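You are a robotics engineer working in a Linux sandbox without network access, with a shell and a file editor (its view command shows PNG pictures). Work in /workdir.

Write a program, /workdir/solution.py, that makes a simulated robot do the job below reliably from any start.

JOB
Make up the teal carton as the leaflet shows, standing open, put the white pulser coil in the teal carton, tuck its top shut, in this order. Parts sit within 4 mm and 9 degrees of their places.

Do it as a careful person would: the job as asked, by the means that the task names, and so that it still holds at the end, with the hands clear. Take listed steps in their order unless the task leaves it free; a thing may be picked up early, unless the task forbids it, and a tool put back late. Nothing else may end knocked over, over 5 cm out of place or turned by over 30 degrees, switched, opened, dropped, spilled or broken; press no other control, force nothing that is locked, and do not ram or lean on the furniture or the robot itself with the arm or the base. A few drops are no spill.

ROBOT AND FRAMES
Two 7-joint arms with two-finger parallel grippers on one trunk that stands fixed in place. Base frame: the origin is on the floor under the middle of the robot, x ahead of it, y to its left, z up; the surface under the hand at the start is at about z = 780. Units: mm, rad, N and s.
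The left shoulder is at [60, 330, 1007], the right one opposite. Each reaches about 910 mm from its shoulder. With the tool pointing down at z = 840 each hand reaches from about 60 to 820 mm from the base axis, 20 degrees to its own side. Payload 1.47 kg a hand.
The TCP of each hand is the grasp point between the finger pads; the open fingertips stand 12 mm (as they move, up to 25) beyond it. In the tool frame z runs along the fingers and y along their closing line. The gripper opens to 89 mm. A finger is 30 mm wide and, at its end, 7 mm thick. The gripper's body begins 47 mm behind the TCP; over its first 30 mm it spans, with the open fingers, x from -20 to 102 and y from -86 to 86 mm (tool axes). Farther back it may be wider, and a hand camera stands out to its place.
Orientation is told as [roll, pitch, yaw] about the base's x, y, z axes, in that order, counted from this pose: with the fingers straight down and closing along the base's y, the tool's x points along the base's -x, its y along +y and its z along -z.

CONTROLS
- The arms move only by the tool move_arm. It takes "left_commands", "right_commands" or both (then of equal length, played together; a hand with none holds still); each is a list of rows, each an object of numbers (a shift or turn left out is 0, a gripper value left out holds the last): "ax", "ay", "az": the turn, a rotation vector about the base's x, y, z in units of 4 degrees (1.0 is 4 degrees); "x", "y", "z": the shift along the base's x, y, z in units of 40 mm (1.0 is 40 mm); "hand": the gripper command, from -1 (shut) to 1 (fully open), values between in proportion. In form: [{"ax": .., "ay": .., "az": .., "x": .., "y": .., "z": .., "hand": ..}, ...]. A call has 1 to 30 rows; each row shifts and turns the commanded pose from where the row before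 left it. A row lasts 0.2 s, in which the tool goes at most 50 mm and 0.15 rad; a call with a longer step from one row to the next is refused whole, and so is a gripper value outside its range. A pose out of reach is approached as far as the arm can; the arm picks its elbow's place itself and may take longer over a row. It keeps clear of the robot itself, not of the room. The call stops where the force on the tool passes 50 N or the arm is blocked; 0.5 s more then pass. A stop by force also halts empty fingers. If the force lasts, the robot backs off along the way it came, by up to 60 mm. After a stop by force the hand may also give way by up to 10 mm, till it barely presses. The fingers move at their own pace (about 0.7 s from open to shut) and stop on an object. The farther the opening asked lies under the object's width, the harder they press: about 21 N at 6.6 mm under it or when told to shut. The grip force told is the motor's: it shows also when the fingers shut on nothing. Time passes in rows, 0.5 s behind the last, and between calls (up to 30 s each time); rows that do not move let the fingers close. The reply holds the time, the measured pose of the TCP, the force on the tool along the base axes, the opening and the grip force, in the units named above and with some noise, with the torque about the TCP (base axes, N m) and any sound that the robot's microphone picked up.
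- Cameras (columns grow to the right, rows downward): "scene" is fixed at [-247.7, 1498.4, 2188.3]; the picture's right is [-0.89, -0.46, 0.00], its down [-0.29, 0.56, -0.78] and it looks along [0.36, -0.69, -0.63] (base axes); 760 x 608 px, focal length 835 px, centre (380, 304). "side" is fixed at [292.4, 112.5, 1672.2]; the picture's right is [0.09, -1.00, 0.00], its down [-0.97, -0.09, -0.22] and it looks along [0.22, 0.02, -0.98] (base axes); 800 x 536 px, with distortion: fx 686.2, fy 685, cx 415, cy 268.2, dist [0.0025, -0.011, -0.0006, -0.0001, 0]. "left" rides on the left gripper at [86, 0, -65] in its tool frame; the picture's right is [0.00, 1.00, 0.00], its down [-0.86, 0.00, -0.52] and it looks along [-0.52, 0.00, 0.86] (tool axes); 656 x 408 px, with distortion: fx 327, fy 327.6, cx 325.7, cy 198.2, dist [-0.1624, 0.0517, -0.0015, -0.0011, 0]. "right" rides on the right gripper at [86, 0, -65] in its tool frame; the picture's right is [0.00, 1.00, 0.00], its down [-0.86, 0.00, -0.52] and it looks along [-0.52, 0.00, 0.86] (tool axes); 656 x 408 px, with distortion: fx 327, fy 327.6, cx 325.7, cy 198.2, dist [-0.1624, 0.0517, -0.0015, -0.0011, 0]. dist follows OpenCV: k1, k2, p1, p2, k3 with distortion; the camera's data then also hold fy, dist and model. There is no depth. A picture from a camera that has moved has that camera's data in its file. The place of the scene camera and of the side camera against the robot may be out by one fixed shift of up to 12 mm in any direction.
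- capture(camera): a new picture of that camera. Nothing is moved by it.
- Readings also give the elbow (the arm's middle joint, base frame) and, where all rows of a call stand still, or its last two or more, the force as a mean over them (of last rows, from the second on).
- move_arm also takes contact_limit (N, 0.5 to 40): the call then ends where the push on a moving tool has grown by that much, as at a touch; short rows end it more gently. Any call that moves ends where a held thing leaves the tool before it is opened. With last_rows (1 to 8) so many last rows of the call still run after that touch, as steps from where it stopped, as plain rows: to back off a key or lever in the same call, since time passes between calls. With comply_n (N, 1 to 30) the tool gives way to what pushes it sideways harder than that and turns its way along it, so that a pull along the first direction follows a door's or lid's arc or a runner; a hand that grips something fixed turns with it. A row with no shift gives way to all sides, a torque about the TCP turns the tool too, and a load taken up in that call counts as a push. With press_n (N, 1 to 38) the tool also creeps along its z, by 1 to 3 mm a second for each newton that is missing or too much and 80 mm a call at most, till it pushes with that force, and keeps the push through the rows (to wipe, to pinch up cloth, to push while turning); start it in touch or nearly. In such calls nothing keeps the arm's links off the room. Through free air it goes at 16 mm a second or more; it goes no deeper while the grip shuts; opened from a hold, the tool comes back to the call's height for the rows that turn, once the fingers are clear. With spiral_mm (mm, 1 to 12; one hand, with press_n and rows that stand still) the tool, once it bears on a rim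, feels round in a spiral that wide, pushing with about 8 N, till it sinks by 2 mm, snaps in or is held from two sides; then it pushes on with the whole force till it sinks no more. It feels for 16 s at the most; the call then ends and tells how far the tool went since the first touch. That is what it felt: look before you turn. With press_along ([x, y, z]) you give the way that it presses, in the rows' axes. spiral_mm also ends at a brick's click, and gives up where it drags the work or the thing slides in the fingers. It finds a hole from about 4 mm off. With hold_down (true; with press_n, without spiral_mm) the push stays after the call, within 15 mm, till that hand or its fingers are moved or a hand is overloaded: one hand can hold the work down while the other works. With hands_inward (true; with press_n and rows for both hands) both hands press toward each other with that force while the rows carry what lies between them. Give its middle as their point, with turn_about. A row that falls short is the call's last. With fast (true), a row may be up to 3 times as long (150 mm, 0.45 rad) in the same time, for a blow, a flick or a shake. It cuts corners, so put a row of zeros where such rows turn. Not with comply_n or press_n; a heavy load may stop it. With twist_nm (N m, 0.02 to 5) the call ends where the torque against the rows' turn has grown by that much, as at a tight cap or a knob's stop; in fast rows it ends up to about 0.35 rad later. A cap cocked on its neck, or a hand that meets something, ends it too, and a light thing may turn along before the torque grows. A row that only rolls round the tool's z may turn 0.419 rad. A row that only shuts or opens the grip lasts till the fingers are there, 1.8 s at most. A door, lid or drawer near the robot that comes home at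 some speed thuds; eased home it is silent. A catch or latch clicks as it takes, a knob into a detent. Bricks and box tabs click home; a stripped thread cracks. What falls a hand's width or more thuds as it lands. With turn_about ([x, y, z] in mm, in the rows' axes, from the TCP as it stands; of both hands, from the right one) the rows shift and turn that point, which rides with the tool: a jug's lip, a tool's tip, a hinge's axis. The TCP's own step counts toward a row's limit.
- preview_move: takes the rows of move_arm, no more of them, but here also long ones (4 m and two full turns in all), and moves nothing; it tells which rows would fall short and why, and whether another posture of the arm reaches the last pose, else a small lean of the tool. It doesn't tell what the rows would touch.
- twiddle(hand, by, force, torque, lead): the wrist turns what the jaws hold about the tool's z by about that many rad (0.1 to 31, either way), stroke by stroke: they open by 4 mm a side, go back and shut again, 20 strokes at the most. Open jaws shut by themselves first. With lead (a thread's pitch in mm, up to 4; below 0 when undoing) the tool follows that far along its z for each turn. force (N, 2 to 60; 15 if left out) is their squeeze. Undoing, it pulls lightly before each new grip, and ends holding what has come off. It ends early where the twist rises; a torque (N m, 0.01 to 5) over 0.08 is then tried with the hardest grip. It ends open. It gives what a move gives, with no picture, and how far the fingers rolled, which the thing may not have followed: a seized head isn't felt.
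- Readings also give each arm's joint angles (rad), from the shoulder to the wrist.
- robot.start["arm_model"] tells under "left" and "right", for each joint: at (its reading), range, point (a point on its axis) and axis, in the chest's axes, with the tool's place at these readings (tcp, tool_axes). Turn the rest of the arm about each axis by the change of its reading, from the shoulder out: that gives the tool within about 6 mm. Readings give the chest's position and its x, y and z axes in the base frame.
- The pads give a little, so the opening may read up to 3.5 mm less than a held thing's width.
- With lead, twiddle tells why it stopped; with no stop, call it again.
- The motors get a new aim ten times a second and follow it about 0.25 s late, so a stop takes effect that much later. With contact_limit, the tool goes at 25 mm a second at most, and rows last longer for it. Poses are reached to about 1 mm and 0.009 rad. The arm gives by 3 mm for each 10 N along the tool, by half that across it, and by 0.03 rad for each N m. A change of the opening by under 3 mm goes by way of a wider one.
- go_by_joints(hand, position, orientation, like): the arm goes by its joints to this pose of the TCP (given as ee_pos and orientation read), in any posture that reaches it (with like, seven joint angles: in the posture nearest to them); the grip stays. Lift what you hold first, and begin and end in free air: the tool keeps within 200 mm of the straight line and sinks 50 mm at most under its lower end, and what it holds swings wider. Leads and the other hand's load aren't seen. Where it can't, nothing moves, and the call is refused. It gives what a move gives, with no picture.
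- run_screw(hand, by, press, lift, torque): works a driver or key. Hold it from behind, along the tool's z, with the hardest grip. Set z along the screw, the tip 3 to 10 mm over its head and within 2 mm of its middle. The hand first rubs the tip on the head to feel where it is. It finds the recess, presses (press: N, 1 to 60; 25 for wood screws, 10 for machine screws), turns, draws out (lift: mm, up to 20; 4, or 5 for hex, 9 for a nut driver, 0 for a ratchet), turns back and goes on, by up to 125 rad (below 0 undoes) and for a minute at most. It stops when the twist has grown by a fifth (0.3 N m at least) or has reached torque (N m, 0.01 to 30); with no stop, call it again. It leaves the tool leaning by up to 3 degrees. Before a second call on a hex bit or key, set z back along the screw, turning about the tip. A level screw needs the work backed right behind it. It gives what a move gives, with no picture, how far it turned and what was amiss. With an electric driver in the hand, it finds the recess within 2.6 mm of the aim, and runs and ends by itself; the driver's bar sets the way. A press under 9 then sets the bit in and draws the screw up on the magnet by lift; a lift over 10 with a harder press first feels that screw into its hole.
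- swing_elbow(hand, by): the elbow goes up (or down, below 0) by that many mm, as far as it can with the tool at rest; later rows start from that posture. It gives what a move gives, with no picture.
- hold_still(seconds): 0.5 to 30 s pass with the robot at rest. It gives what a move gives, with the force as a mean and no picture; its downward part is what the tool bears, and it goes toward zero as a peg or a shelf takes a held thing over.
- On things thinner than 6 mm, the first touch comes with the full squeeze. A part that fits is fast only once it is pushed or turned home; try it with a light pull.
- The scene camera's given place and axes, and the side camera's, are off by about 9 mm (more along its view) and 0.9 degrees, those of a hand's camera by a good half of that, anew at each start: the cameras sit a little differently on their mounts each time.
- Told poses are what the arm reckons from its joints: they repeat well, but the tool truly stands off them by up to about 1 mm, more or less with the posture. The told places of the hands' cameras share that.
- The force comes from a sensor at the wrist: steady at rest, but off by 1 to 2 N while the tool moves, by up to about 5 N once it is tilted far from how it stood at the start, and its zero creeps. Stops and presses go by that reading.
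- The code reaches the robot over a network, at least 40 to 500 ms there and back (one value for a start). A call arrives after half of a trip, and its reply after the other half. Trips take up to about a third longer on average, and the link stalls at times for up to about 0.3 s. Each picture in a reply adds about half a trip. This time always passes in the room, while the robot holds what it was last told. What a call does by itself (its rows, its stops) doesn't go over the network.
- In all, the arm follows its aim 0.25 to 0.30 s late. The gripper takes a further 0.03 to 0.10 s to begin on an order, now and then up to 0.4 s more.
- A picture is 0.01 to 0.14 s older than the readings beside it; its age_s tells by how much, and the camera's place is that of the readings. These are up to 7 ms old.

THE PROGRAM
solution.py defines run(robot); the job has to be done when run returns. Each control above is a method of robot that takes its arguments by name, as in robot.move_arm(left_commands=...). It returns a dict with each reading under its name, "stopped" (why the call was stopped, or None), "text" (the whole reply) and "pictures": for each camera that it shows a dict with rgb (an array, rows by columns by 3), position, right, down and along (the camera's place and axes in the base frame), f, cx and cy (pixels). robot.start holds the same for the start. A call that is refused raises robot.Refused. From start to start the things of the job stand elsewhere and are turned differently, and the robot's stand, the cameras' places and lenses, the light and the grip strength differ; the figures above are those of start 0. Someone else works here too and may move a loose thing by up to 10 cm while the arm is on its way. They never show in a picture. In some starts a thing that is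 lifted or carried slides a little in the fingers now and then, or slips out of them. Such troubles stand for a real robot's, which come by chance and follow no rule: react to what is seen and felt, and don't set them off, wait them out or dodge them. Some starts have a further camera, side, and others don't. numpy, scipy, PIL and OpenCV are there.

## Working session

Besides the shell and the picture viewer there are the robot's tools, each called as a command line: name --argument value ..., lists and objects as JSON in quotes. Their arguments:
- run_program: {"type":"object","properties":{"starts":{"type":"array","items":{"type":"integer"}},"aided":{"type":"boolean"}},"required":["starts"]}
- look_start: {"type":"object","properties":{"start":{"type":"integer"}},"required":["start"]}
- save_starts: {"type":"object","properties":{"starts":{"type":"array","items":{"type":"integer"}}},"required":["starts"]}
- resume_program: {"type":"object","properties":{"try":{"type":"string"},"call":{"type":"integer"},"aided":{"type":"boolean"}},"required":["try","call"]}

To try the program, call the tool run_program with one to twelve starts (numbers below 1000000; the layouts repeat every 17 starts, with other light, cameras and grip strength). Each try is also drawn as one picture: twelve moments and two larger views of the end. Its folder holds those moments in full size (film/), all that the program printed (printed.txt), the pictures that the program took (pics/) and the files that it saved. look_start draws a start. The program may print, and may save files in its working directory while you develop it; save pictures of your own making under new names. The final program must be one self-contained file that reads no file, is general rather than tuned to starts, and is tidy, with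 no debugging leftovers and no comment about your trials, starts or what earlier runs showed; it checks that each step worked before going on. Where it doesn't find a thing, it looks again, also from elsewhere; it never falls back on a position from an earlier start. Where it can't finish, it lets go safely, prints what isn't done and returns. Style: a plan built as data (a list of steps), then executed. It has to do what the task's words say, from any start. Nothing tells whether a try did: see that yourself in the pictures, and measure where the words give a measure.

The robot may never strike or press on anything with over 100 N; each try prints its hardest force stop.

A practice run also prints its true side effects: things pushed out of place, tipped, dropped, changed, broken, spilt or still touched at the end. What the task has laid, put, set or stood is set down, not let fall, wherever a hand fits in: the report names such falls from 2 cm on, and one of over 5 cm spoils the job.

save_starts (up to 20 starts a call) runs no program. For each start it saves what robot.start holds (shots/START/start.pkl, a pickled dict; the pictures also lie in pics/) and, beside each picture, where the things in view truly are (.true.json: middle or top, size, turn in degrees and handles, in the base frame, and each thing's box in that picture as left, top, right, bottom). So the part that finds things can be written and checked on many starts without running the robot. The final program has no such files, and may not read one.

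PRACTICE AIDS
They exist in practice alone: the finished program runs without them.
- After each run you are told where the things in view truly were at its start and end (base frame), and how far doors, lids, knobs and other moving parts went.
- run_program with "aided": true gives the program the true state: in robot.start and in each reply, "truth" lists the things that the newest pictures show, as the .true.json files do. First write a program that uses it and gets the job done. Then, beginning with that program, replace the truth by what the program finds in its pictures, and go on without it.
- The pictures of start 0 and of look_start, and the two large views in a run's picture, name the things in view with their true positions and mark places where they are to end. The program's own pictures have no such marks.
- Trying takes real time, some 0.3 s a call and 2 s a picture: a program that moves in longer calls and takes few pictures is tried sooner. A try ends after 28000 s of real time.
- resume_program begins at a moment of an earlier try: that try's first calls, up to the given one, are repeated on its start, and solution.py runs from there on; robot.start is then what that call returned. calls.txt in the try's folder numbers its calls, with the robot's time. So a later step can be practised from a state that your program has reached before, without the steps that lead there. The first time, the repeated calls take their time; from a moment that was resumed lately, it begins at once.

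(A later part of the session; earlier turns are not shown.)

```bash
cd /workdir && ls && grep -n "def find_coil" -A75 src/*.py | head -150
```

```text
crop.py
drop1.py
dv.py
e1.py
e10.py
e2.py
e3.py
e4.py
e5.py
e6.py
e7.py
e8.py
e9.py
ed.py
exp.py
final_096.py
kin.py
lay.py
lib.py
mk.py
mk.sh
mont.py
mounts.pkl
p1.py
p2.py
p3.py
p4.py
p5.py
p6.py
p7.py
p8.py
p9.py
pics
probe.py
probe10.py
probe11.py
probe12.py
probe13.py
probe2.py
probe3.py
probe4.py
probe5.py
probe6.py
probe7.py
probe8.py
probe9.py
pv.py
reach.py
rp.sh
runs
s1.py
s2.py
s3.py
shots
slip1.py
solution.py
src
src_054
src_060
src_075
src_079
src_087
src_095
src_096
src_105
src_111
src_114
src_fine
start0
t1.py
t10.py
t11.py
t12.py
t13.py
t14.py
t15.py
t16.py
t17.py
t18.py
t19.py
t2.py
t20.py
t21.py
t22.py
t23.py
t24.py
t25.py
t26.py
t27.py
t28.py
t29.py
t3.py
t30.py
t31.py
t32.py
t33.py
t34.py
t35.py
t36.py
t37.py
t38.py
t39.py
t4.py
t40.py
t41.py
t42.py
t43.py
t44.py
t45.py
t46.py
t47.py
t48.py
t49.py
t5.py
t50.py
t51.py
t52.py
t53.py
t54.py
t55.py
t56.py
t57.py
t58.py
t59.py
t6.py
t7.py
t8.py
t9.py
v
vt.py
x_job.py
src/d_job.py:110:    def find_coil(self, views=(), likely=(), skip=()):
src/d_job.py-111-        """Pick out likely places in wide views, and look at each from close by."""
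src/d_job.py-112-        arm, seen = self.right, list(skip)
src/d_job.py-113-        rest = apply(self.rest, [(x, 0, PIN_TOP) for x in (-25, 0, 25)])
src/d_job.py-114-        for view in chain(views, self.look_around(*likely)):
src/d_job.py-115-            for score, F in spot_coil(view, pose(p=(550, 0, TABLE + PIN_TOP)), 330, 12):
src/d_job.py-116-                place = F[:3, 3]
src/d_job.py-117-                if score < 0.06 or self.table.at(self.table.to_edge, place)[0] < 15:
src/d_job.py-118-                    continue
src/d_job.py-119-                if all(np.linalg.norm(place - other) > 25 for other in chain(seen, rest)):
src/d_job.py-120-                    seen.append(place)
src/d_job.py-121-                    toward = heading(place[:2] - SHOULDER["right"])
src/d_job.py-122-                    score, F = spot_coil(arm.look(facing(place, 135, toward, -18)), pose(p=place), 30)[0]
src/d_job.py-123-                    if score > 0.14:
src/d_job.py-124-                        self.coil = F
src/d_job.py-125-                        return
src/d_job.py-126-        raise Setback("the coil is not in sight")
src/d_job.py-127-
src/d_job.py-128-    def recover_coil(self):
src/d_job.py-129-        """Look for a lost coil in the carton, then under the hand, then all over the table."""
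src/d_job.py-130-        under = self.right.aim[:3, 3]
src/d_job.py-131-        self.right.rise(TABLE + 150)
src/d_job.py-132-        if self.sight_contents():
src/d_job.py-133-            return "centre the coil"
src/d_job.py-134-        self.find_coil(likely=[under], skip=[self.carton.K[:3, 3]])
src/d_job.py-135-        return "pick up the coil"
src/d_job.py-136-
src/d_job.py-137-    def look_from_three_sides(self, place):
src/d_job.py-138-        toward, views = heading(place[:2] - SHOULDER["right"]), []
src/d_job.py-139-        for turn, lean in ((-130, 32), (0, 5), (120, 32)):
src/d_job.py-140-            self.right.turn_to(facing(place, 180, toward + turn, lean), strict=False)
src/d_job.py-141-            views.append(self.right.look())
src/d_job.py-142-        return views
src/d_job.py-143-
src/d_job.py-144-    def find_carton(self):
src/d_job.py-145-        """Find a carton that was dropped or moved, and see how it has come to rest."""
src/d_job.py-146-        last = self.left.aim if self.carton.K[2, 3] > TABLE + 60 else self.carton.K
src/d_job.py-147-        last, seen = np.r_[last[:2, 3], TABLE + HALF], []
src/d_job.py-148-        self.park(self.right)
src/d_job.py-149-        self.park(self.left)
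src/d_job.py-150-        nearby = self.look_from_three_sides(last)   # from above, an open carton shows no print
src/d_job.py-151-        for view in chain(nearby, self.look_around()):
src/d_job.py-152-            for place in sorted(patches(view, TABLE + HALF), key=lambda place: np.linalg.norm(place - last)):
src/d_job.py-153-                off = np.linalg.norm(place - last)
src/d_job.py-154-                if off > 350 or self.table.at(self.table.to_tall, place)[0] < 3:
src/d_job.py-155-                    continue
src/d_job.py-156-                if all(np.linalg.norm(place - other) > 30 for other in seen):
src/d_job.py-157-                    seen.append(place)
src/d_job.py-158-                    views = nearby if off < 40 else self.look_from_three_sides(place)
src/d_job.py-159-                    carton, score = locate(views, self.carton, place)
src/d_job.py-160-                    if score > 0.4:
src/d_job.py-161-                        return self.take_up(carton)
src/d_job.py-162-        raise Setback("the carton is not in sight")
src/d_job.py-163-
src/d_job.py-164-    def take_up(self, carton):
src/d_job.py-165-        """Bring the hands to a carton that was found again; tells how to go on with it."""
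src/d_job.py-166-        self.carton = carton
src/d_job.py-167-        if carton.upright:
src/d_job.py-168-            return "restand the carton"
src/d_job.py-169-        if self.packed:
src/d_job.py-170-            raise Setback("the carton has fallen over with the coil in it")
src/d_job.py-171-        self.park(self.right)
src/d_job.py-172-        self.left.turn_to((pose(down(heading(carton.K[:3, 1])), carton.K[:3, 3] + 150 * Z), 76))
src/d_job.py-173-        return "lift the carton"
src/d_job.py-174-
src/d_job.py-175-    def choose_spot(self):
src/d_job.py-176-        """The place for the carton that leaves both hands the most room, near the rest, and the
src/d_job.py-177-        station: a place in the air near it where the right hand reaches well."""
src/d_job.py-178-        def lack(have, need):
src/d_job.py-179-            return np.maximum(need - have, 0)
src/d_job.py-180-
src/d_job.py-181-        places = np.array([(x, y, TABLE) for x in range(455, 720, 6) for y in range(-250, 250, 6)])
src/d_job.py-182-        rest = apply(self.rest, [(x, y, 0) for x in (-40, 0, 45) for y in (-22, 22)])
src/d_job.py-183-        reach = {side: np.linalg.norm(places[:, :2] - SHOULDER[side], axis=1) for side in SHOULDER}
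src/d_job.py-184-        table, options = self.table, []
src/d_job.py-185-        for yaw in (-8, -2, 5, 14, 23):
```

View /workdir/v/a.png

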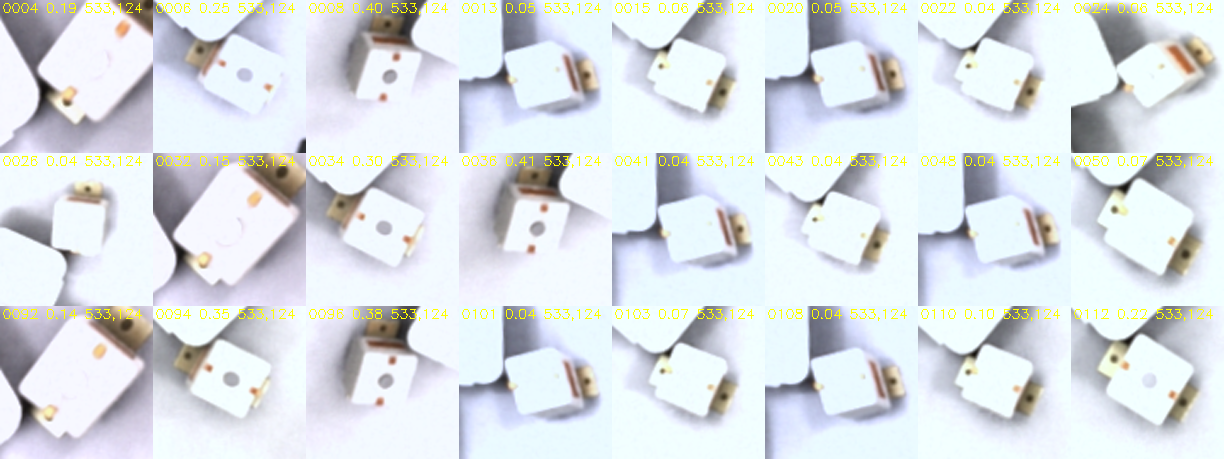

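```bash
cd /workdir && sed -n 1,110p src/d_job.py
```

```text
# ---------------------------------------------------------------- the job

def holder_grip(pitch, tip):
    """The left TCP in the carton frame: fingers on front and back, the hand pitched toward the top."""
    return tips(BASE, rot(X, -pitch) @ frame(-Z, Y), tip, SIDE)[0]


def across(lean=0, away=0):
    """The right hand in an end frame, closing across the lid's hinge; it leans toward the
    tuck's side and away from the left hand."""
    return rot(X, -away) @ frame(rot(Y, lean) @ -Z, Y)


def facing(point, distance, yaw, lean=0, aside=0):
    """A hand that points at a place from that far, leaning toward its camera's side and across."""
    R = rot(Z, yaw) @ rot(Y, lean) @ rot(X, aside) @ down(0)
    return pose(R, point - R @ (25, 0, distance))


ALONG = frame(-Z, -X)                  # the right hand closing along the lid's hinge
CARRY, STEADY = holder_grip(15, (0, -3.5, -4)), holder_grip(25, (0, -3.5, 9))
UPRIGHT = pose(frame(Y, -X))           # the carton on its spot, the top lid's hinge away from the robot
INVERTED = pose(rot(X, -90))
CLEAR = pose(rot(X, -3), (0, 4, 0.6))  # keeps the right hand off the left one's camera
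BETWEEN = pose(rot(X, -5), (0, -2, 1))     # the same, with the fingers between the upright dust flaps
REACHING = pose(rot(X, -8), (0, 1, 0.6))   # the same, with the fingertips low
HOLDING = pose(rot(X, -8), (0, -4, 1.3))   # the same, with a fingertip on both dust flaps
ENTRY = 101                            # a tuck bent this far goes in between the wall and the dust flaps
PINS = -23.5                           # the top of the packed coil in the top's end frame
STATION = 170                          # the carton is made up this high over the table
SHOULDER = {"left": np.array([60, 330]), "right": np.array([60, -330])}
LOOKOUTS = ((0, (530, -20)), (30, (520, 170)), (-20, (560, -140)), (-70, (520, -20)))
CARTON, COIL = Load(SIDE, "find the carton"), Load(COIL_WIDE, "find the coil")
SIDELONG = (-0.34, -0.29, -0.17, 2.5, 1.03, 1.47, -2.24)   # the left arm with its hand level
PARKING = {"left": (pose(down(0), (380, 380, 1110)), (0.3, 0.15, 0.05, 2.0, 0.0, 1.0, 0.4)),
           "right": (pose(down(0), (400, -300, 1100)), (0.7, 0.2, 0.0, 1.6, 0.0, 1.3, 0.5))}


class Job:
    def __init__(self, robot):
        self.link = Link(robot)
        self.left, self.right = Arm(self.link, "left"), Arm(self.link, "right")
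        self.views = [View(robot.start["pictures"][arm.side], arm.mount)
                      for arm in (self.right, self.left) if arm.side in robot.start["pictures"]]
        self.carton = None             # as last seen
        self.rest = self.table = self.coil = self.spot = self.station = None
        self.grip = CARRY              # the left TCP in the carton frame
        self.E = None                  # the end being worked on
        self.coil_grip = None          # the right TCP where it took the coil, and its lean
        self.packed = False            # whether the coil is in the carton

    def park(self, arm):
        arm.rise(TABLE + 220)
        arm.swing(*PARKING[arm.side])

    def look_around(self, *likely):
        """Pictures of the table from one place after another, those of the likely places first."""
        self.park(self.right)
        self.park(self.left)
        for yaw, place in chain(((0, place[:2]) for place in likely), LOOKOUTS):
            yield self.right.look(facing(np.r_[place, TABLE], 215, yaw, -22, 15 * (place[1] > 100)))

    def set_down(self, arm, T):
        """Put a hand's load on the table with the TCP at T, and take the hand away."""
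        arm.lower(T)
        arm.release(arm.load.width + 18)
        arm.back_off(85, step=15)

    # ------------------------------------------------------------ finding things

    def find_blank(self):
        for view in chain(() if self.carton else self.views, self.look_around()):
            matches = [search(view, [lying(place, yaw, 6) for yaw in range(0, 360, 10)], 24, 4)
                       for place in patches(view, TABLE + REST)]
            score, blank = max(matches, key=lambda match: match[0], default=(0, None))
            if score > 0.45:
                self.carton, share = fit([view], blank, (1, 5, 5, 6, 0, 0, 0, 3))
                if share > 0.6:
                    self.park(self.left)
                    return
        raise Setback("the flat carton is not in sight")

    def calibrate(self, arm, poses):
        """Solve the place of a hand's camera, and that of the blank, from several views of it."""
        views = [arm.look(T) for T in poses]
        blank, share = fit(views, self.carton, (0.5, 12, 12, 4, 1, 1, 1, 3), arm.mount, reach=40)
        if share < 0.6:
            arm.mount[:] = 0
            self.park(arm)
            raise Setback("the flat carton is not where it was", "find the blank")
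        arm.mount[:3] -= finger_miss(views, arm.pose, arm.gap) * arm.pose[:3, 2] @ views[-1].told[:3, :3]
        self.carton = fit(views, blank, (2, 2, 2, 1, 1, 1, 1, 3), reach=4)[0]

    def survey(self):
        place, arm = self.carton.K[:3, 3], self.right
        toward = heading(place[:2] - SHOULDER["right"])
        self.park(arm)
        way = rot(Z, toward) @ rot(Y, -30) @ -Z
        poses = [pose(frame(way, rot(Z, toward + yaw) @ X), place - 150 * way) for yaw in (-95, -10, 75)]
        self.calibrate(arm, poses)
        self.rest = level(self.carton.K)
        views = self.views[:1] + list(islice(self.look_around(), 2))
        self.table = TableMap(views, place)
        self.find_coil(views)
        self.choose_spot()
        self.park(arm)

    def find_coil(self, views=(), likely=(), skip=()):
```

```bash
cd /workdir && cat src/c_see.py
```

```text
# ---------------------------------------------------------------- pictures

class View:
    """A hand camera's picture, freed of distortion and colour cast, with the camera's place."""

    def __init__(self, picture, mount):
        self.mount = mount             # shared by all views of one camera
        axes = np.column_stack([picture[name] for name in ("right", "down", "along")])
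        self.told = pose(Rotation.from_matrix(axes).as_matrix(), picture["position"])
        lens = np.array([[picture["f"], 0, picture["cx"]],
                         [0, picture.get("fy", picture["f"]), picture["cy"]], [0, 0, 1]])
        raw = np.asarray(picture["rgb"], np.float32)
        pale = raw[(raw.min(2) > np.maximum(0.6 * raw.max(2), 60)) & (raw.max(2) < 250)]
        if len(pale) > 1000:
            raw = raw / np.median(pale / pale.mean(1, keepdims=True), 0)
        border = 40
        self.lens = lens + np.outer((border, border, 0), Z)
        self.size = (raw.shape[1] + 2 * border, raw.shape[0] + 2 * border)
        maps = cv2.initUndistortRectifyMap(lens, np.array(picture.get("dist", [0.0] * 5), float),
                                           None, self.lens, self.size, cv2.CV_32FC1)
        self.rgb = cv2.remap(raw, *maps, cv2.INTER_LINEAR, borderMode=cv2.BORDER_REPLICATE)
        self.valid = cv2.remap(np.ones(raw.shape[:2], np.float32), *maps, cv2.INTER_NEAREST)
        self.blue = cv2.GaussianBlur(self.rgb[..., 2] - self.rgb[..., 0], (0, 0), 0.8)
        self.tint = self.blue / (cv2.GaussianBlur(self.rgb.max(2), (0, 0), 0.8) + 25)
        self.ink = np.clip((self.tint - 0.1) / 0.2, 0, 1) * self.valid

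    @property
    def camera(self):
        return self.told @ nudge(self.mount)

    def project(self, points):
        rays = apply(inv(self.camera), points) @ self.lens.T
        return rays[..., :2] / np.maximum(rays[..., 2:], 1)

    def on_level(self, pixel, height):
        """The point at that height which a pixel shows."""
        ray = self.camera[:3, :3] @ np.linalg.solve(self.lens, np.r_[pixel, 1])
        return self.camera[:3, 3] + ray * (height - self.camera[2, 3]) / min(ray[2], -1e-3)

    def flatten(self, image, F, reach, scale):
        """The image as seen square on the plane z = 0 of the frame F, scale pixels to the mm."""
        steps = np.arange(-round(reach * scale), round(reach * scale) + 1) / scale
        x, y = np.meshgrid(steps, steps)
        return sample(image, self.project(apply(F, np.dstack([x, y, 0 * x]))))


def disc(radius):
    return cv2.getStructuringElement(cv2.MORPH_ELLIPSE, (2 * radius + 1, 2 * radius + 1))


def sample(image, pixels):
    grid = np.float32(pixels).reshape(len(pixels), -1, 2)
    return cv2.remap(image, grid, None, cv2.INTER_LINEAR).reshape(pixels.shape[:-1] + image.shape[2:])


def finger_miss(views, T, gap):
    """How much longer than they are the fingers look, with the TCP at T in the last view."""
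    misses = []
    for side in (-1, 1):
        tip = inv(views[-1].told) @ T @ pose(frame(X, Y), (15, side * (gap / 2 + 4), finger_length(gap) - BEVEL))
        shade = sum(view.flatten(np.log(view.rgb.mean(2) + 15), view.told @ tip, 5, 6)[:, 21:40].mean(1)
                    for view in views)
        misses.append(np.argmax(shade[6:] - shade[:-6]) / 6 - 4.5)
    return np.mean(misses)


# ---------------------------------------------------------------- the carton in pictures

@dataclass(frozen=True)
class Carton:
    """Where the carton is and how it is folded; an end is the angles of lid, tuck and dust flaps."""
    K: np.ndarray
    corner: float = 90
    top: tuple = (0, 0, 0)
    bottom: tuple = (0, 0, 0)

    def changed(self, by):
        """The carton shifted (3 values), turned (3), sheared (1), with top and bottom folded (2 each)."""
        return Carton(self.K @ nudge(by), self.corner + by[6],
                      tuple(self.top + np.r_[by[7:9], 0]), tuple(self.bottom + np.r_[by[9:11], 0]))

    def panels(self):
        """Corners of all panels, anticlockwise from outside, and the ink on each."""
        corners, inks = [], []

        def add(F, outline, ink):
            corners.append(apply(F, [(x, y, CARD) for x, y in outline]))
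            inks.append(ink)

        def strip(start, end, root, tip):
            return [(root[0], start), (root[1], start), (tip[1], end), (tip[0], end)]

        slant = rot(Y, self.corner) @ Z
        front = pose(frame(X, -Z), HALF * slant)
        side = pose(frame(np.cross(slant, Y), slant), HALF * Z)
        half_turn, upside_down, full = pose(rot(Y, 180)), pose(rot(Z, 180)), (-HALF, HALF)
        back, label = half_turn @ front, half_turn @ side
        add(front, strip(-HALF, HALF, full, full), TEAL)
        add(back, strip(-HALF, HALF, full, full), TEAL)
        add(side, strip(-21.4, 21.4, full, full), TEAL)
        for quarter, (end, width) in enumerate(2 * ((21.4, HALF), (HALF, 21.4))):
            add(label @ pose(rot(Z, 90 * quarter)), strip(16.8, end, (-16.8, 16.8), (-width, width)), TEAL)
        add(label, strip(-16.8, 16.8, (-16.8, 16.8), (-16.8, 16.8)), PLAIN)
        for wall, turn, (lid, tuck, flap) in ((back, BASE, self.top), (front, upside_down, self.bottom)):
            F = wall @ turn @ pose(rot(X, -lid), (0, 22.5, 0))
            root, tip, ink = (8.9, 15.7, TEAL) if wall is back else (HALF, HALF, NAVY)
            add(F, strip(0, LID, (-HALF, root), (-HALF, tip)), ink)
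            add(F, strip(0, LID, (root, HALF), (tip, HALF)), PLAIN)
            add(F @ pose(rot(X, -tuck), (0, LID, 0)), strip(0, TUCK, (-20.8, 20.8), (-19, 19)), ink)
            for root in (side, label):
                F = root @ turn @ pose(rot(X, -flap), (0, 21.6, 0))
                add(F, strip(0, FLAP, (-21, 21), (-18, 18)), PLAIN)
        return apply(self.K, corners), np.array(inks)

    def resting(self):
        """The ways that it can come to rest on a side or on its bottom, as its poses over a floor at z = 0."""
        hull = ConvexHull(replace(self, K=BASE).panels()[0].reshape(-1, 3), qhull_options="QJ").equations
        slant = rot(Y, self.corner) @ Z
        for way in (slant, -slant, Z, -Z, -Y):
            for _ in range(4):
                plane = hull[np.argmax(hull[:, :3] @ way / -hull[:, 3])]
                way = plane[:3]
            yield pose(down(0) @ frame(way, X + 0.1 * Y).T, -plane[3] * Z)

    @property
    def edges(self):
        """The middles of the two edges at which it folds flat."""
        diagonal = HALF * (rot(Y, self.corner) @ Z + Z)
        return apply(self.K, [-diagonal, diagonal])

    @property
    def flat(self):
        return self.corner < 13

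    @property
    def upright(self):
        return self.K[2, 1] > 0.9

    @property
    def quarter(self):
        """By how many quarter turns a lying carton is rolled from lying on its label."""
        side = self.K[2, :3] @ rot(Y, self.corner - 90) @ Z
        return int(np.argmax([side, self.K[2, 0], -side, -self.K[2, 0]]))


def paint(shape, pixels, depth, values):
    """An image of panels, the nearer over the farther, each with its value on its outside."""
    along = np.roll(pixels, -1, 1) - pixels
    outside = (pixels[..., 0] * along[..., 1] - pixels[..., 1] * along[..., 0]).sum(1) < 0
    image, pixels = np.zeros(shape, np.float32), np.int32(pixels.clip(-4e3, 4e3) * 16)
    for i in np.argsort(-depth):
        cv2.fillConvexPoly(image, pixels[i], float(values[i] * outside[i]), shift=4)
    return image


class Outline:
    """Points along the border of the print, as far as one view shows it."""

    def __init__(self, view, carton):
        self.view = view
        corners, inks = carton.panels()
        pixels = view.project(corners)
        depth = np.linalg.norm(corners.mean(1) - view.camera[:3, 3], axis=1)
        owner = paint(view.size[::-1], pixels, depth, (inks != PLAIN) * np.arange(1, len(inks) + 1))
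        along = np.roll(pixels, -1, 1) - pixels
        lengths = np.linalg.norm(np.roll(corners, -1, 1) - corners, axis=2)
        spots = np.array([(i, j, t) for i in range(len(corners)) for j in range(4)
                          for t in np.arange(3.5, lengths[i, j] - 3, 2) / lengths[i, j]])
        self.panel, self.edge, self.part = spots[:, 0].astype(int), spots[:, 1].astype(int), spots[:, 2:]
        way = along[self.panel, self.edge]
        self.normal = way[:, ::-1] * (-1, 1) / (np.linalg.norm(way, axis=1, keepdims=True) + 1e-9)
        probes = self.across(self.pixels(corners), np.array([-1.2, 2.0, 4.0]))
        owners = sample(owner, probes.round())
        keep = (owners[:, 0] == self.panel + 1) & (owners[:, 1:].max(1) == 0)
        keep &= sample(view.valid, probes).min(1) > 0.99
        for name in ("panel", "edge", "part", "normal"):
            setattr(self, name, getattr(self, name)[keep])

    def points(self, corners):
        start, end = corners[self.panel, self.edge], corners[self.panel, (self.edge + 1) % 4]
        return start + (end - start) * self.part

    def pixels(self, corners):
        return self.view.project(self.points(corners))

    def across(self, pixels, steps):
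        return pixels[..., None, :] + self.normal[:, None] * steps[:, None]

    def contrast(self, pixels, width):
        """How much more ink lies just inside these places than just outside, from -1 to 1."""
        inside, outside = (sample(self.view.ink, pixels + self.normal * way) for way in (-width, width))
        return (inside - outside).mean(-1)

    def seek(self, corners, reach):
        """Where the print ends, searched that many pixels across the border; and whether it does."""
        pixels = self.pixels(corners)
        steps = np.arange(-reach - 2, reach + 2.1, 0.5)
        probes = self.across(pixels, steps)
        blue, tint = sample(self.view.blue, probes), sample(self.view.tint, probes)
        red = sample(self.view.rgb[..., 0], probes)
        fall = blue[:, :-4] - blue[:, 4:]
        fall += np.minimum(0.5 * abs(red[:, :-4] - red[:, 4:]), 2 * np.maximum(fall, 0))
        rows = np.arange(len(pixels))
        best = 2 + np.argmax(fall[:, 2:-2] * (1 - 0.5 * (steps[4:-4] / reach) ** 2), 1)
        before, peak, after = (fall[rows, best + k] for k in (-2, 0, 2))
        offset = steps[best + 2] + 0.5 * (after - before) / np.maximum(2 * peak - before - after, 1e-3)
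        found = (peak >= np.maximum(before, after)) & (peak > 4)
        found &= tint[rows, best - 2] - tint[rows, np.minimum(best + 6, len(steps) - 1)] > 0.08
        return pixels + self.normal * (offset * found)[:, None], found


def fit(views, carton, doubt, calibrate=None, reach=16):
    """Bring the carton's model onto the pictures. doubt tells how far each value of
    Carton.changed may be off; calibrate is a camera's mount that is to be solved as well.
    Returns the carton and the share of its border that the pictures confirm."""
    doubt = np.r_[doubt, np.zeros(11 - len(doubt)), MOUNT_DOUBT if calibrate is not None else []]
    free = np.flatnonzero(doubt)
    values = np.r_[np.zeros(11), calibrate if calibrate is not None else []]

    def model(guess):
        if calibrate is not None:
            calibrate[:] = guess[11:]
        return carton.changed(guess)

    def misses(guess):
        corners = model(guess).panels()[0]
        return np.concatenate([((o.pixels(corners) - aim) * o.normal).sum(1)
                               for o, (aim, _) in zip(outlines, targets)])

    for reach in np.geomspace(reach, 2, 10).round():
        outlines = [o for o in (Outline(view, model(values)) for view in views) if len(o.panel)]
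        if not outlines:
            return carton, 0.0
        corners = model(values).panels()[0]
        targets = [o.seek(corners, reach) for o in outlines]
        found = np.concatenate([ok for _, ok in targets])
        miss = misses(values)
        slopes = np.column_stack([(misses(values + 0.1 * np.eye(len(values))[i]) - miss) / 0.1 for i in free])
        step = np.zeros(len(free))
        for _ in range(5):
            weight = found / (1 + ((miss + slopes @ step) / (reach / 3)) ** 2) / 4
            prior = doubt[free] ** -2.0
            step = -np.linalg.solve(slopes.T * weight @ slopes + np.diag(prior),
                                    slopes.T * weight @ miss + prior * values[free])
        values[free] += step
    return model(values), float(np.mean(found & (abs(miss + slopes @ step) < 1.5)))


def search(view, cartons, reach, step):
    """Slide each of these cartons over the table; returns the score and the carton that match best."""
    steps = np.arange(-reach, reach + 1e-6, step)
    moves = np.array([(x, y, 0) for x in steps for y in steps])
    best = (0.0, cartons[0])
    for carton in cartons:
        outline = Outline(view, carton)
        if len(outline.panel) < 20:
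            continue
        points = outline.points(carton.panels()[0])
        width = step * view.lens[0, 0] / np.linalg.norm(points.mean(0) - view.camera[:3, 3])
        scores = outline.contrast(view.project(points + moves[:, None]), max(width, 2))
        if scores.max() > best[0]:
            best = (scores.max(), replace(carton, K=shift(carton.K, moves[scores.argmax()])))
    return best


def refit(views, carton):
    """Fit a lying carton that may have slid, turned, sheared or rolled onto its next face;
    returns it, and its likeness to the pictures."""
    shut, fits = carton.bottom[0] > 80, []
    corners = {max(carton.corner + shear, 6) for shear in (0, -20, -40, -65, 20)}
    for corner, rolled in [(carton.corner, False)] if shut else product(corners, (False, True)):
        shear = corner - carton.corner
        roll = -rolled * corner if carton.quarter % 2 else rolled * corner - shear
        rise = HALF * (np.sin(np.radians(corner)) - np.sin(np.radians(carton.corner)))
        K = shift(carton.K @ pose(rot(Y, roll)), rise * Z)
        guesses = [replace(carton, K=about(K[:3, 3], Z, turn) @ K, corner=corner) for turn in (-16, -8, 0, 8, 16)]
        doubt = (5, 5, 3, 2, 10, 5, 12 * (not shut), 6, 0, 6)
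        fits.append(fit(views, search(views[0], guesses, 30, 3)[1], doubt))
    merits = [likeness(views, found) + share / 2 - abs(found.corner - carton.corner) / 1000
              for found, share in fits]
    found, share = fits[np.argmax(merits)]
    return found, (share > 0.45) * likeness(views, found)


def likeness(views, carton):
    return np.mean([Imprint(view, carton.K[:3, 3]).likeness(*carton.panels()) for view in views])


class Imprint:
    """The teal and the navy ink that a view shows round a place, on a coarse grid."""
    REACH, SCALE, SLACK = 90, 0.5, 16

    def __init__(self, view, place):
        self.eye = view.camera[:3, 3]
        self.F = pose(frame(place - self.eye, view.camera[:3, 0]), place)
        red, green, blue = cv2.GaussianBlur(view.rgb, (0, 0), 1.5).transpose(2, 0, 1)
        navy = np.clip(2.5 * (blue - green) / (abs(blue - red) + 5) - 0.8, 0, 1)
        ink = np.maximum(view.ink, np.clip((view.tint - 0.04) / 0.06, 0, 1) * np.clip((125 - blue) / 25, 0, 1))
        ink = cv2.morphologyEx(ink * view.valid, cv2.MORPH_CLOSE, disc(3))
        self.seen, ink, navy = (view.flatten(image, self.F, self.REACH, self.SCALE)
                                for image in (view.valid, ink, navy))
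        labels = cv2.connectedComponents(np.uint8(ink > 0.2))[1]
        self.ink = ink * np.isin(labels, labels[30:-30, 30:-30]) * (labels > 0)
        self.navy = self.ink * navy

    def draw(self, corners, inks):
        rays = (corners - self.eye) @ self.F[:3, :3]
        cells = rays[..., :2] / rays[..., 2:] * np.linalg.norm(self.F[:3, 3] - self.eye) + self.REACH
        return paint(self.seen.shape, cells * self.SCALE, (rays.mean(1) ** 2).sum(1), inks) * (self.seen > 0.5)

    def offset(self, corners, inks):
        """How far the print seen lies off that of these panels, across the line of sight."""
        padded = np.pad(np.float32(self.ink), self.SLACK)
        overlap = cv2.matchTemplate(padded, np.float32(self.draw(corners, inks) > 0), cv2.TM_CCORR)
        return (np.array(cv2.minMaxLoc(overlap)[3]) - self.SLACK) / self.SCALE

    def likeness(self, corners, inks):
        """How well the print on these panels covers what is seen, from 0 to 1."""
        drawn = self.draw(corners, inks)
        both = (self.ink - self.navy / 2)[drawn == TEAL].sum() + (self.ink + self.navy)[drawn == NAVY].sum() / 2
        return both / (self.ink.sum() + np.count_nonzero(drawn) - both + 1)


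def locate(views, carton, place):
    """Find how the carton has come to rest near a place; returns it, and its likeness to the pictures."""
    imprints, guesses, shut = [Imprint(view, place) for view in views], [], carton.bottom[0] > 80
    triangulate = np.linalg.pinv(np.concatenate([imprint.F[:3, :2].T for imprint in imprints]))
    for corner in (90,) if shut else (6, 28, 62, 90, 118):
        shape = replace(carton, K=BASE, corner=corner)
        corners, inks = shape.panels()
        for posed, yaw in product(shape.resting(), range(0, 360, 15)):
            K = pose(rot(Z, yaw), [*place[:2], TABLE]) @ posed
            by = triangulate @ np.concatenate([imprint.offset(apply(K, corners), inks) for imprint in imprints])
            K = shift(K, np.r_[by[:2], np.clip(by[2], 0, REST)])
            score = sum(imprint.likeness(apply(K, corners), inks) for imprint in imprints)
            guesses.append((score, replace(shape, K=K)))
    fits = [fit(views, guess, (6, 6, 6, 8, 10, 8, 10 * (not shut), 8, 8, 8, 8), reach=10)[0]
            for _, guess in sorted(guesses, key=lambda guess: -guess[0])[:10]]
    scores = [np.mean([imprint.likeness(*found.panels()) for imprint in imprints]) for found in fits]
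    return fits[np.argmax(scores)], max(scores)


def folds(view, carton, end, lids=range(-87, 31, 3), tucks=range(0, 131, 13)):
    """The carton with the lid and tuck of one end at the angles that the picture shows."""
    def evidence(guess):
        outline = Outline(view, guess)
        if not len(outline.panel):
            return 0
        return (outline.contrast(outline.pixels(guess.panels()[0]), 2.5) - 0.35) * len(outline.panel)

    dust = getattr(carton, end)[2]
    best = max((replace(carton, **{end: (lid, tuck, dust)}) for lid, tuck in product(lids, tucks)), key=evidence)
    doubt = np.zeros(11)
    doubt[FOLDS[end]] = 4, 12
    return fit([view], best, doubt, reach=5)[0]


def cut_edges(view, E):
    """The angles of a half-shut lid and of its tuck, from the way that their bright cut edges run."""
    def ridge(F, along, taper, slack):
        along, aside = np.meshgrid(along, np.arange(-slack, slack + 0.01, 0.1))
        lines = [np.dstack([aside + x, -taper * along ** 2, along]) for x in (-0.8, 0, 0.8)]
        red = sample(view.rgb[..., 0], view.project(apply(F, lines)))
        return (2 * red[1] - red[0] - red[2]).mean(1).max()

    def hinge(angle):
        return E @ pose(rot(Y, angle), (-HALF, HALF, 0.5))

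    def crease(angle):
        return hinge(lid) @ pose(rot(Y, angle), (0, -1.2, LID))

    lid = max(np.arange(48, 80, 0.25), key=lambda angle: ridge(hinge(angle), np.arange(28, 41, 0.5), 0, 0))
    return lid, max(np.arange(60, 131, 0.5),
                    key=lambda angle: ridge(crease(angle), np.arange(1.5, 7.5, 0.4), 1 / 128, 1.2))


def flaps_meet(view, E):
    """Tells whether two folded dust flaps lie bright on either side of a dark slit."""
    light = view.flatten(view.rgb.mean(2) + 15, E @ pose(p=(8, 0, 4)), 16, 1)[:, 10:23].mean(1)
    return min(light[1:6].mean(), light[-6:-1].mean()) > 1.8 * light[7:-7].min()


def patches(view, height):
    """Middles of the strongly coloured patches that are about as large as the carton."""
    vivid = cv2.morphologyEx(np.uint8((view.tint > 0.3) * view.valid), cv2.MORPH_CLOSE, disc(3))
    _, _, stats, middles = cv2.connectedComponentsWithStats(vivid)
    for area, middle in zip(stats[1:, cv2.CC_STAT_AREA], middles[1:]):
        point = view.on_level(middle, height)
        scale = np.linalg.norm(point - view.camera[:3, 3]) / view.lens[0, 0]
        if 300 < area * scale ** 2 < 20000 and np.linalg.norm(point[:2]) < 900:
            yield point


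def lying(place, yaw, corner, floor=TABLE + REST):
    """The carton lying on its front if it is flat, else on its label, opened by that angle."""
    tip = 90 if corner < 13 else 90 - corner
    height = floor + CARD + HALF * np.sin(np.radians(corner))
    return Carton(pose(rot(Z, yaw) @ rot(Y, tip), [*place[:2], height]), corner)


# ---------------------------------------------------------------- the coil in pictures

def copper_and_light(view, F, reach, scale=3):
    """How coppery and how bright the plane z = 0 of the frame F looks."""
    rgb = cv2.GaussianBlur(view.flatten(view.rgb * view.valid[..., None], F, reach, scale), (0, 0), 0.9 * scale)
    light = rgb.max(2) + 25
    return np.maximum(rgb @ np.float32([1, -0.7, -0.3]) / light, -0.03), light


def spot_coil(view, F, reach, count=1):
    """The best matches of the coil's two copper pins and the stud between them in the plane z = 0
    of the frame F, as pairs of a score and a frame whose x runs through the pins."""
    scale = 1 if reach > 60 else 3
    copper, light = copper_and_light(view, F, reach, scale)

    def around(image, offset):
        return [cv2.warpAffine(image, np.c_[np.eye(2), way * scale * offset[:2]], image.shape[::-1],
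                               borderMode=cv2.BORDER_REPLICATE) for way in (1, -1)]

    best, angle = np.full(copper.shape, -1.0), np.zeros(copper.shape)
    for yaw in np.arange(0, 180, 15 if scale == 1 else 3):
        along, aside, _ = rot(Z, yaw).T
        pins = around(copper, PIN * along)
        plain = np.max(around(copper, 7 * aside) + [copper], 0)
        white = np.minimum(*around(light, 7 * aside))
        score = 0.7 * np.minimum(*pins) + 0.15 * sum(pins) - plain
        score *= 1 + 3 * np.clip(1 - light / white, 0, 0.35)
        angle[score > best] = yaw
        best = np.maximum(best, score)
    matches = []
    for _ in range(count):
        row, column = np.unravel_index(best.argmax(), best.shape)
        place = np.r_[(np.array([column, row]) - len(best) // 2) / scale, 0]
        matches.append((best[row, column], F @ pose(rot(Z, angle[row, column]), place)))
        cv2.circle(best, (int(column), int(row)), 30 * scale, -1, -1)
    return matches


# ---------------------------------------------------------------- the table in pictures

class TableMap:
    """How far each place on the table is from its edges and from the tall things on it."""
    F, REACH, SCALE = pose(p=(550, 0, TABLE)), 450, 0.5

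    def __init__(self, views, blank):
        cells = np.mgrid[:2 * round(self.REACH * self.SCALE) + 1, :2 * round(self.REACH * self.SCALE) + 1]
        places = (np.dstack(cells[::-1]) - self.cell(blank)) / self.SCALE
        away = np.linalg.norm(places, axis=2)
        free, tall, slopes = np.zeros(away.shape, bool), np.zeros(away.shape, bool), np.zeros(places.shape)
        for view in views:
            seen = view.flatten(view.valid, self.F, self.REACH, self.SCALE) > 0.99
            rgb = view.flatten(cv2.GaussianBlur(view.rgb, (0, 0), 1), self.F, self.REACH, self.SCALE)
            light = rgb.mean(2) + 15
            hue = (rgb - rgb.mean(2, keepdims=True)) / light[..., None]
            steep = cv2.morphologyEx(np.log(light), cv2.MORPH_GRADIENT, disc(1))
            plain = seen & (steep < 0.09) & (light > 75) & (np.ptp(hue, axis=2) < 0.2)
            plain = cv2.morphologyEx(np.uint8(plain), cv2.MORPH_OPEN, disc(6))
            labels = cv2.connectedComponents(plain)[1]
            votes = np.bincount(labels.ravel(), (plain * light ** 2 * (away < 160)).ravel())
            free |= (labels == votes.argmax()) & (plain > 0)
            redness = (hue[..., 0] - hue[..., 1]) * (seen & (light > 35) & (away > 95))
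            leaflet, box = (cv2.morphologyEx(np.uint8(mask), cv2.MORPH_OPEN, disc(9))
                            for mask in (redness < -0.1, redness > 0.2))
            tall |= ((leaflet > 0) & ~free) | (cv2.dilate(box, disc(12)) > 0)
            slope = np.dstack(np.gradient(np.log(rgb[..., 2] + 15))[::-1]) * seen[..., None]
            slopes += slope / np.maximum(np.linalg.norm(slope, axis=2, keepdims=True), 0.06)
        top = cv2.morphologyEx(np.uint8(free | (away < 40)), cv2.MORPH_CLOSE, disc(25))
        _, yaw, behind_front = max((self.edge(places, slopes, yaw) for yaw in range(-60, 61)), key=lambda e: e[0])
        behind_left = self.edge(places, slopes * (places @ rot(Z, yaw)[:2, 0] < 130)[..., None], yaw - 90)[2]
        self.to_edge = cv2.distanceTransform(top * behind_front * behind_left, cv2.DIST_L2, 5) / self.SCALE
        self.to_tall = cv2.distanceTransform(np.uint8(~tall), cv2.DIST_L2, 5) / self.SCALE

    @staticmethod
    def edge(places, slopes, yaw):
        """The clearest line across that heading where floor gives way to table, short of the blank:
        its strength, the heading, and the cells behind it."""
        way = rot(Z, yaw)[:2, 0]
        ahead = places @ way
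        strength, lines = np.histogram(ahead, np.arange(-330, -40, 2), weights=slopes @ way)
        strength = np.convolve(strength, (1, 2, 1), "same")
        return strength.max(), yaw, ahead > lines[strength.argmax()]

    def cell(self, points):
        return (apply(inv(self.F), points)[..., :2] + self.REACH) * self.SCALE

    def at(self, distances, points):
        return sample(distances, self.cell(np.reshape(points, (-1, 3))))
```

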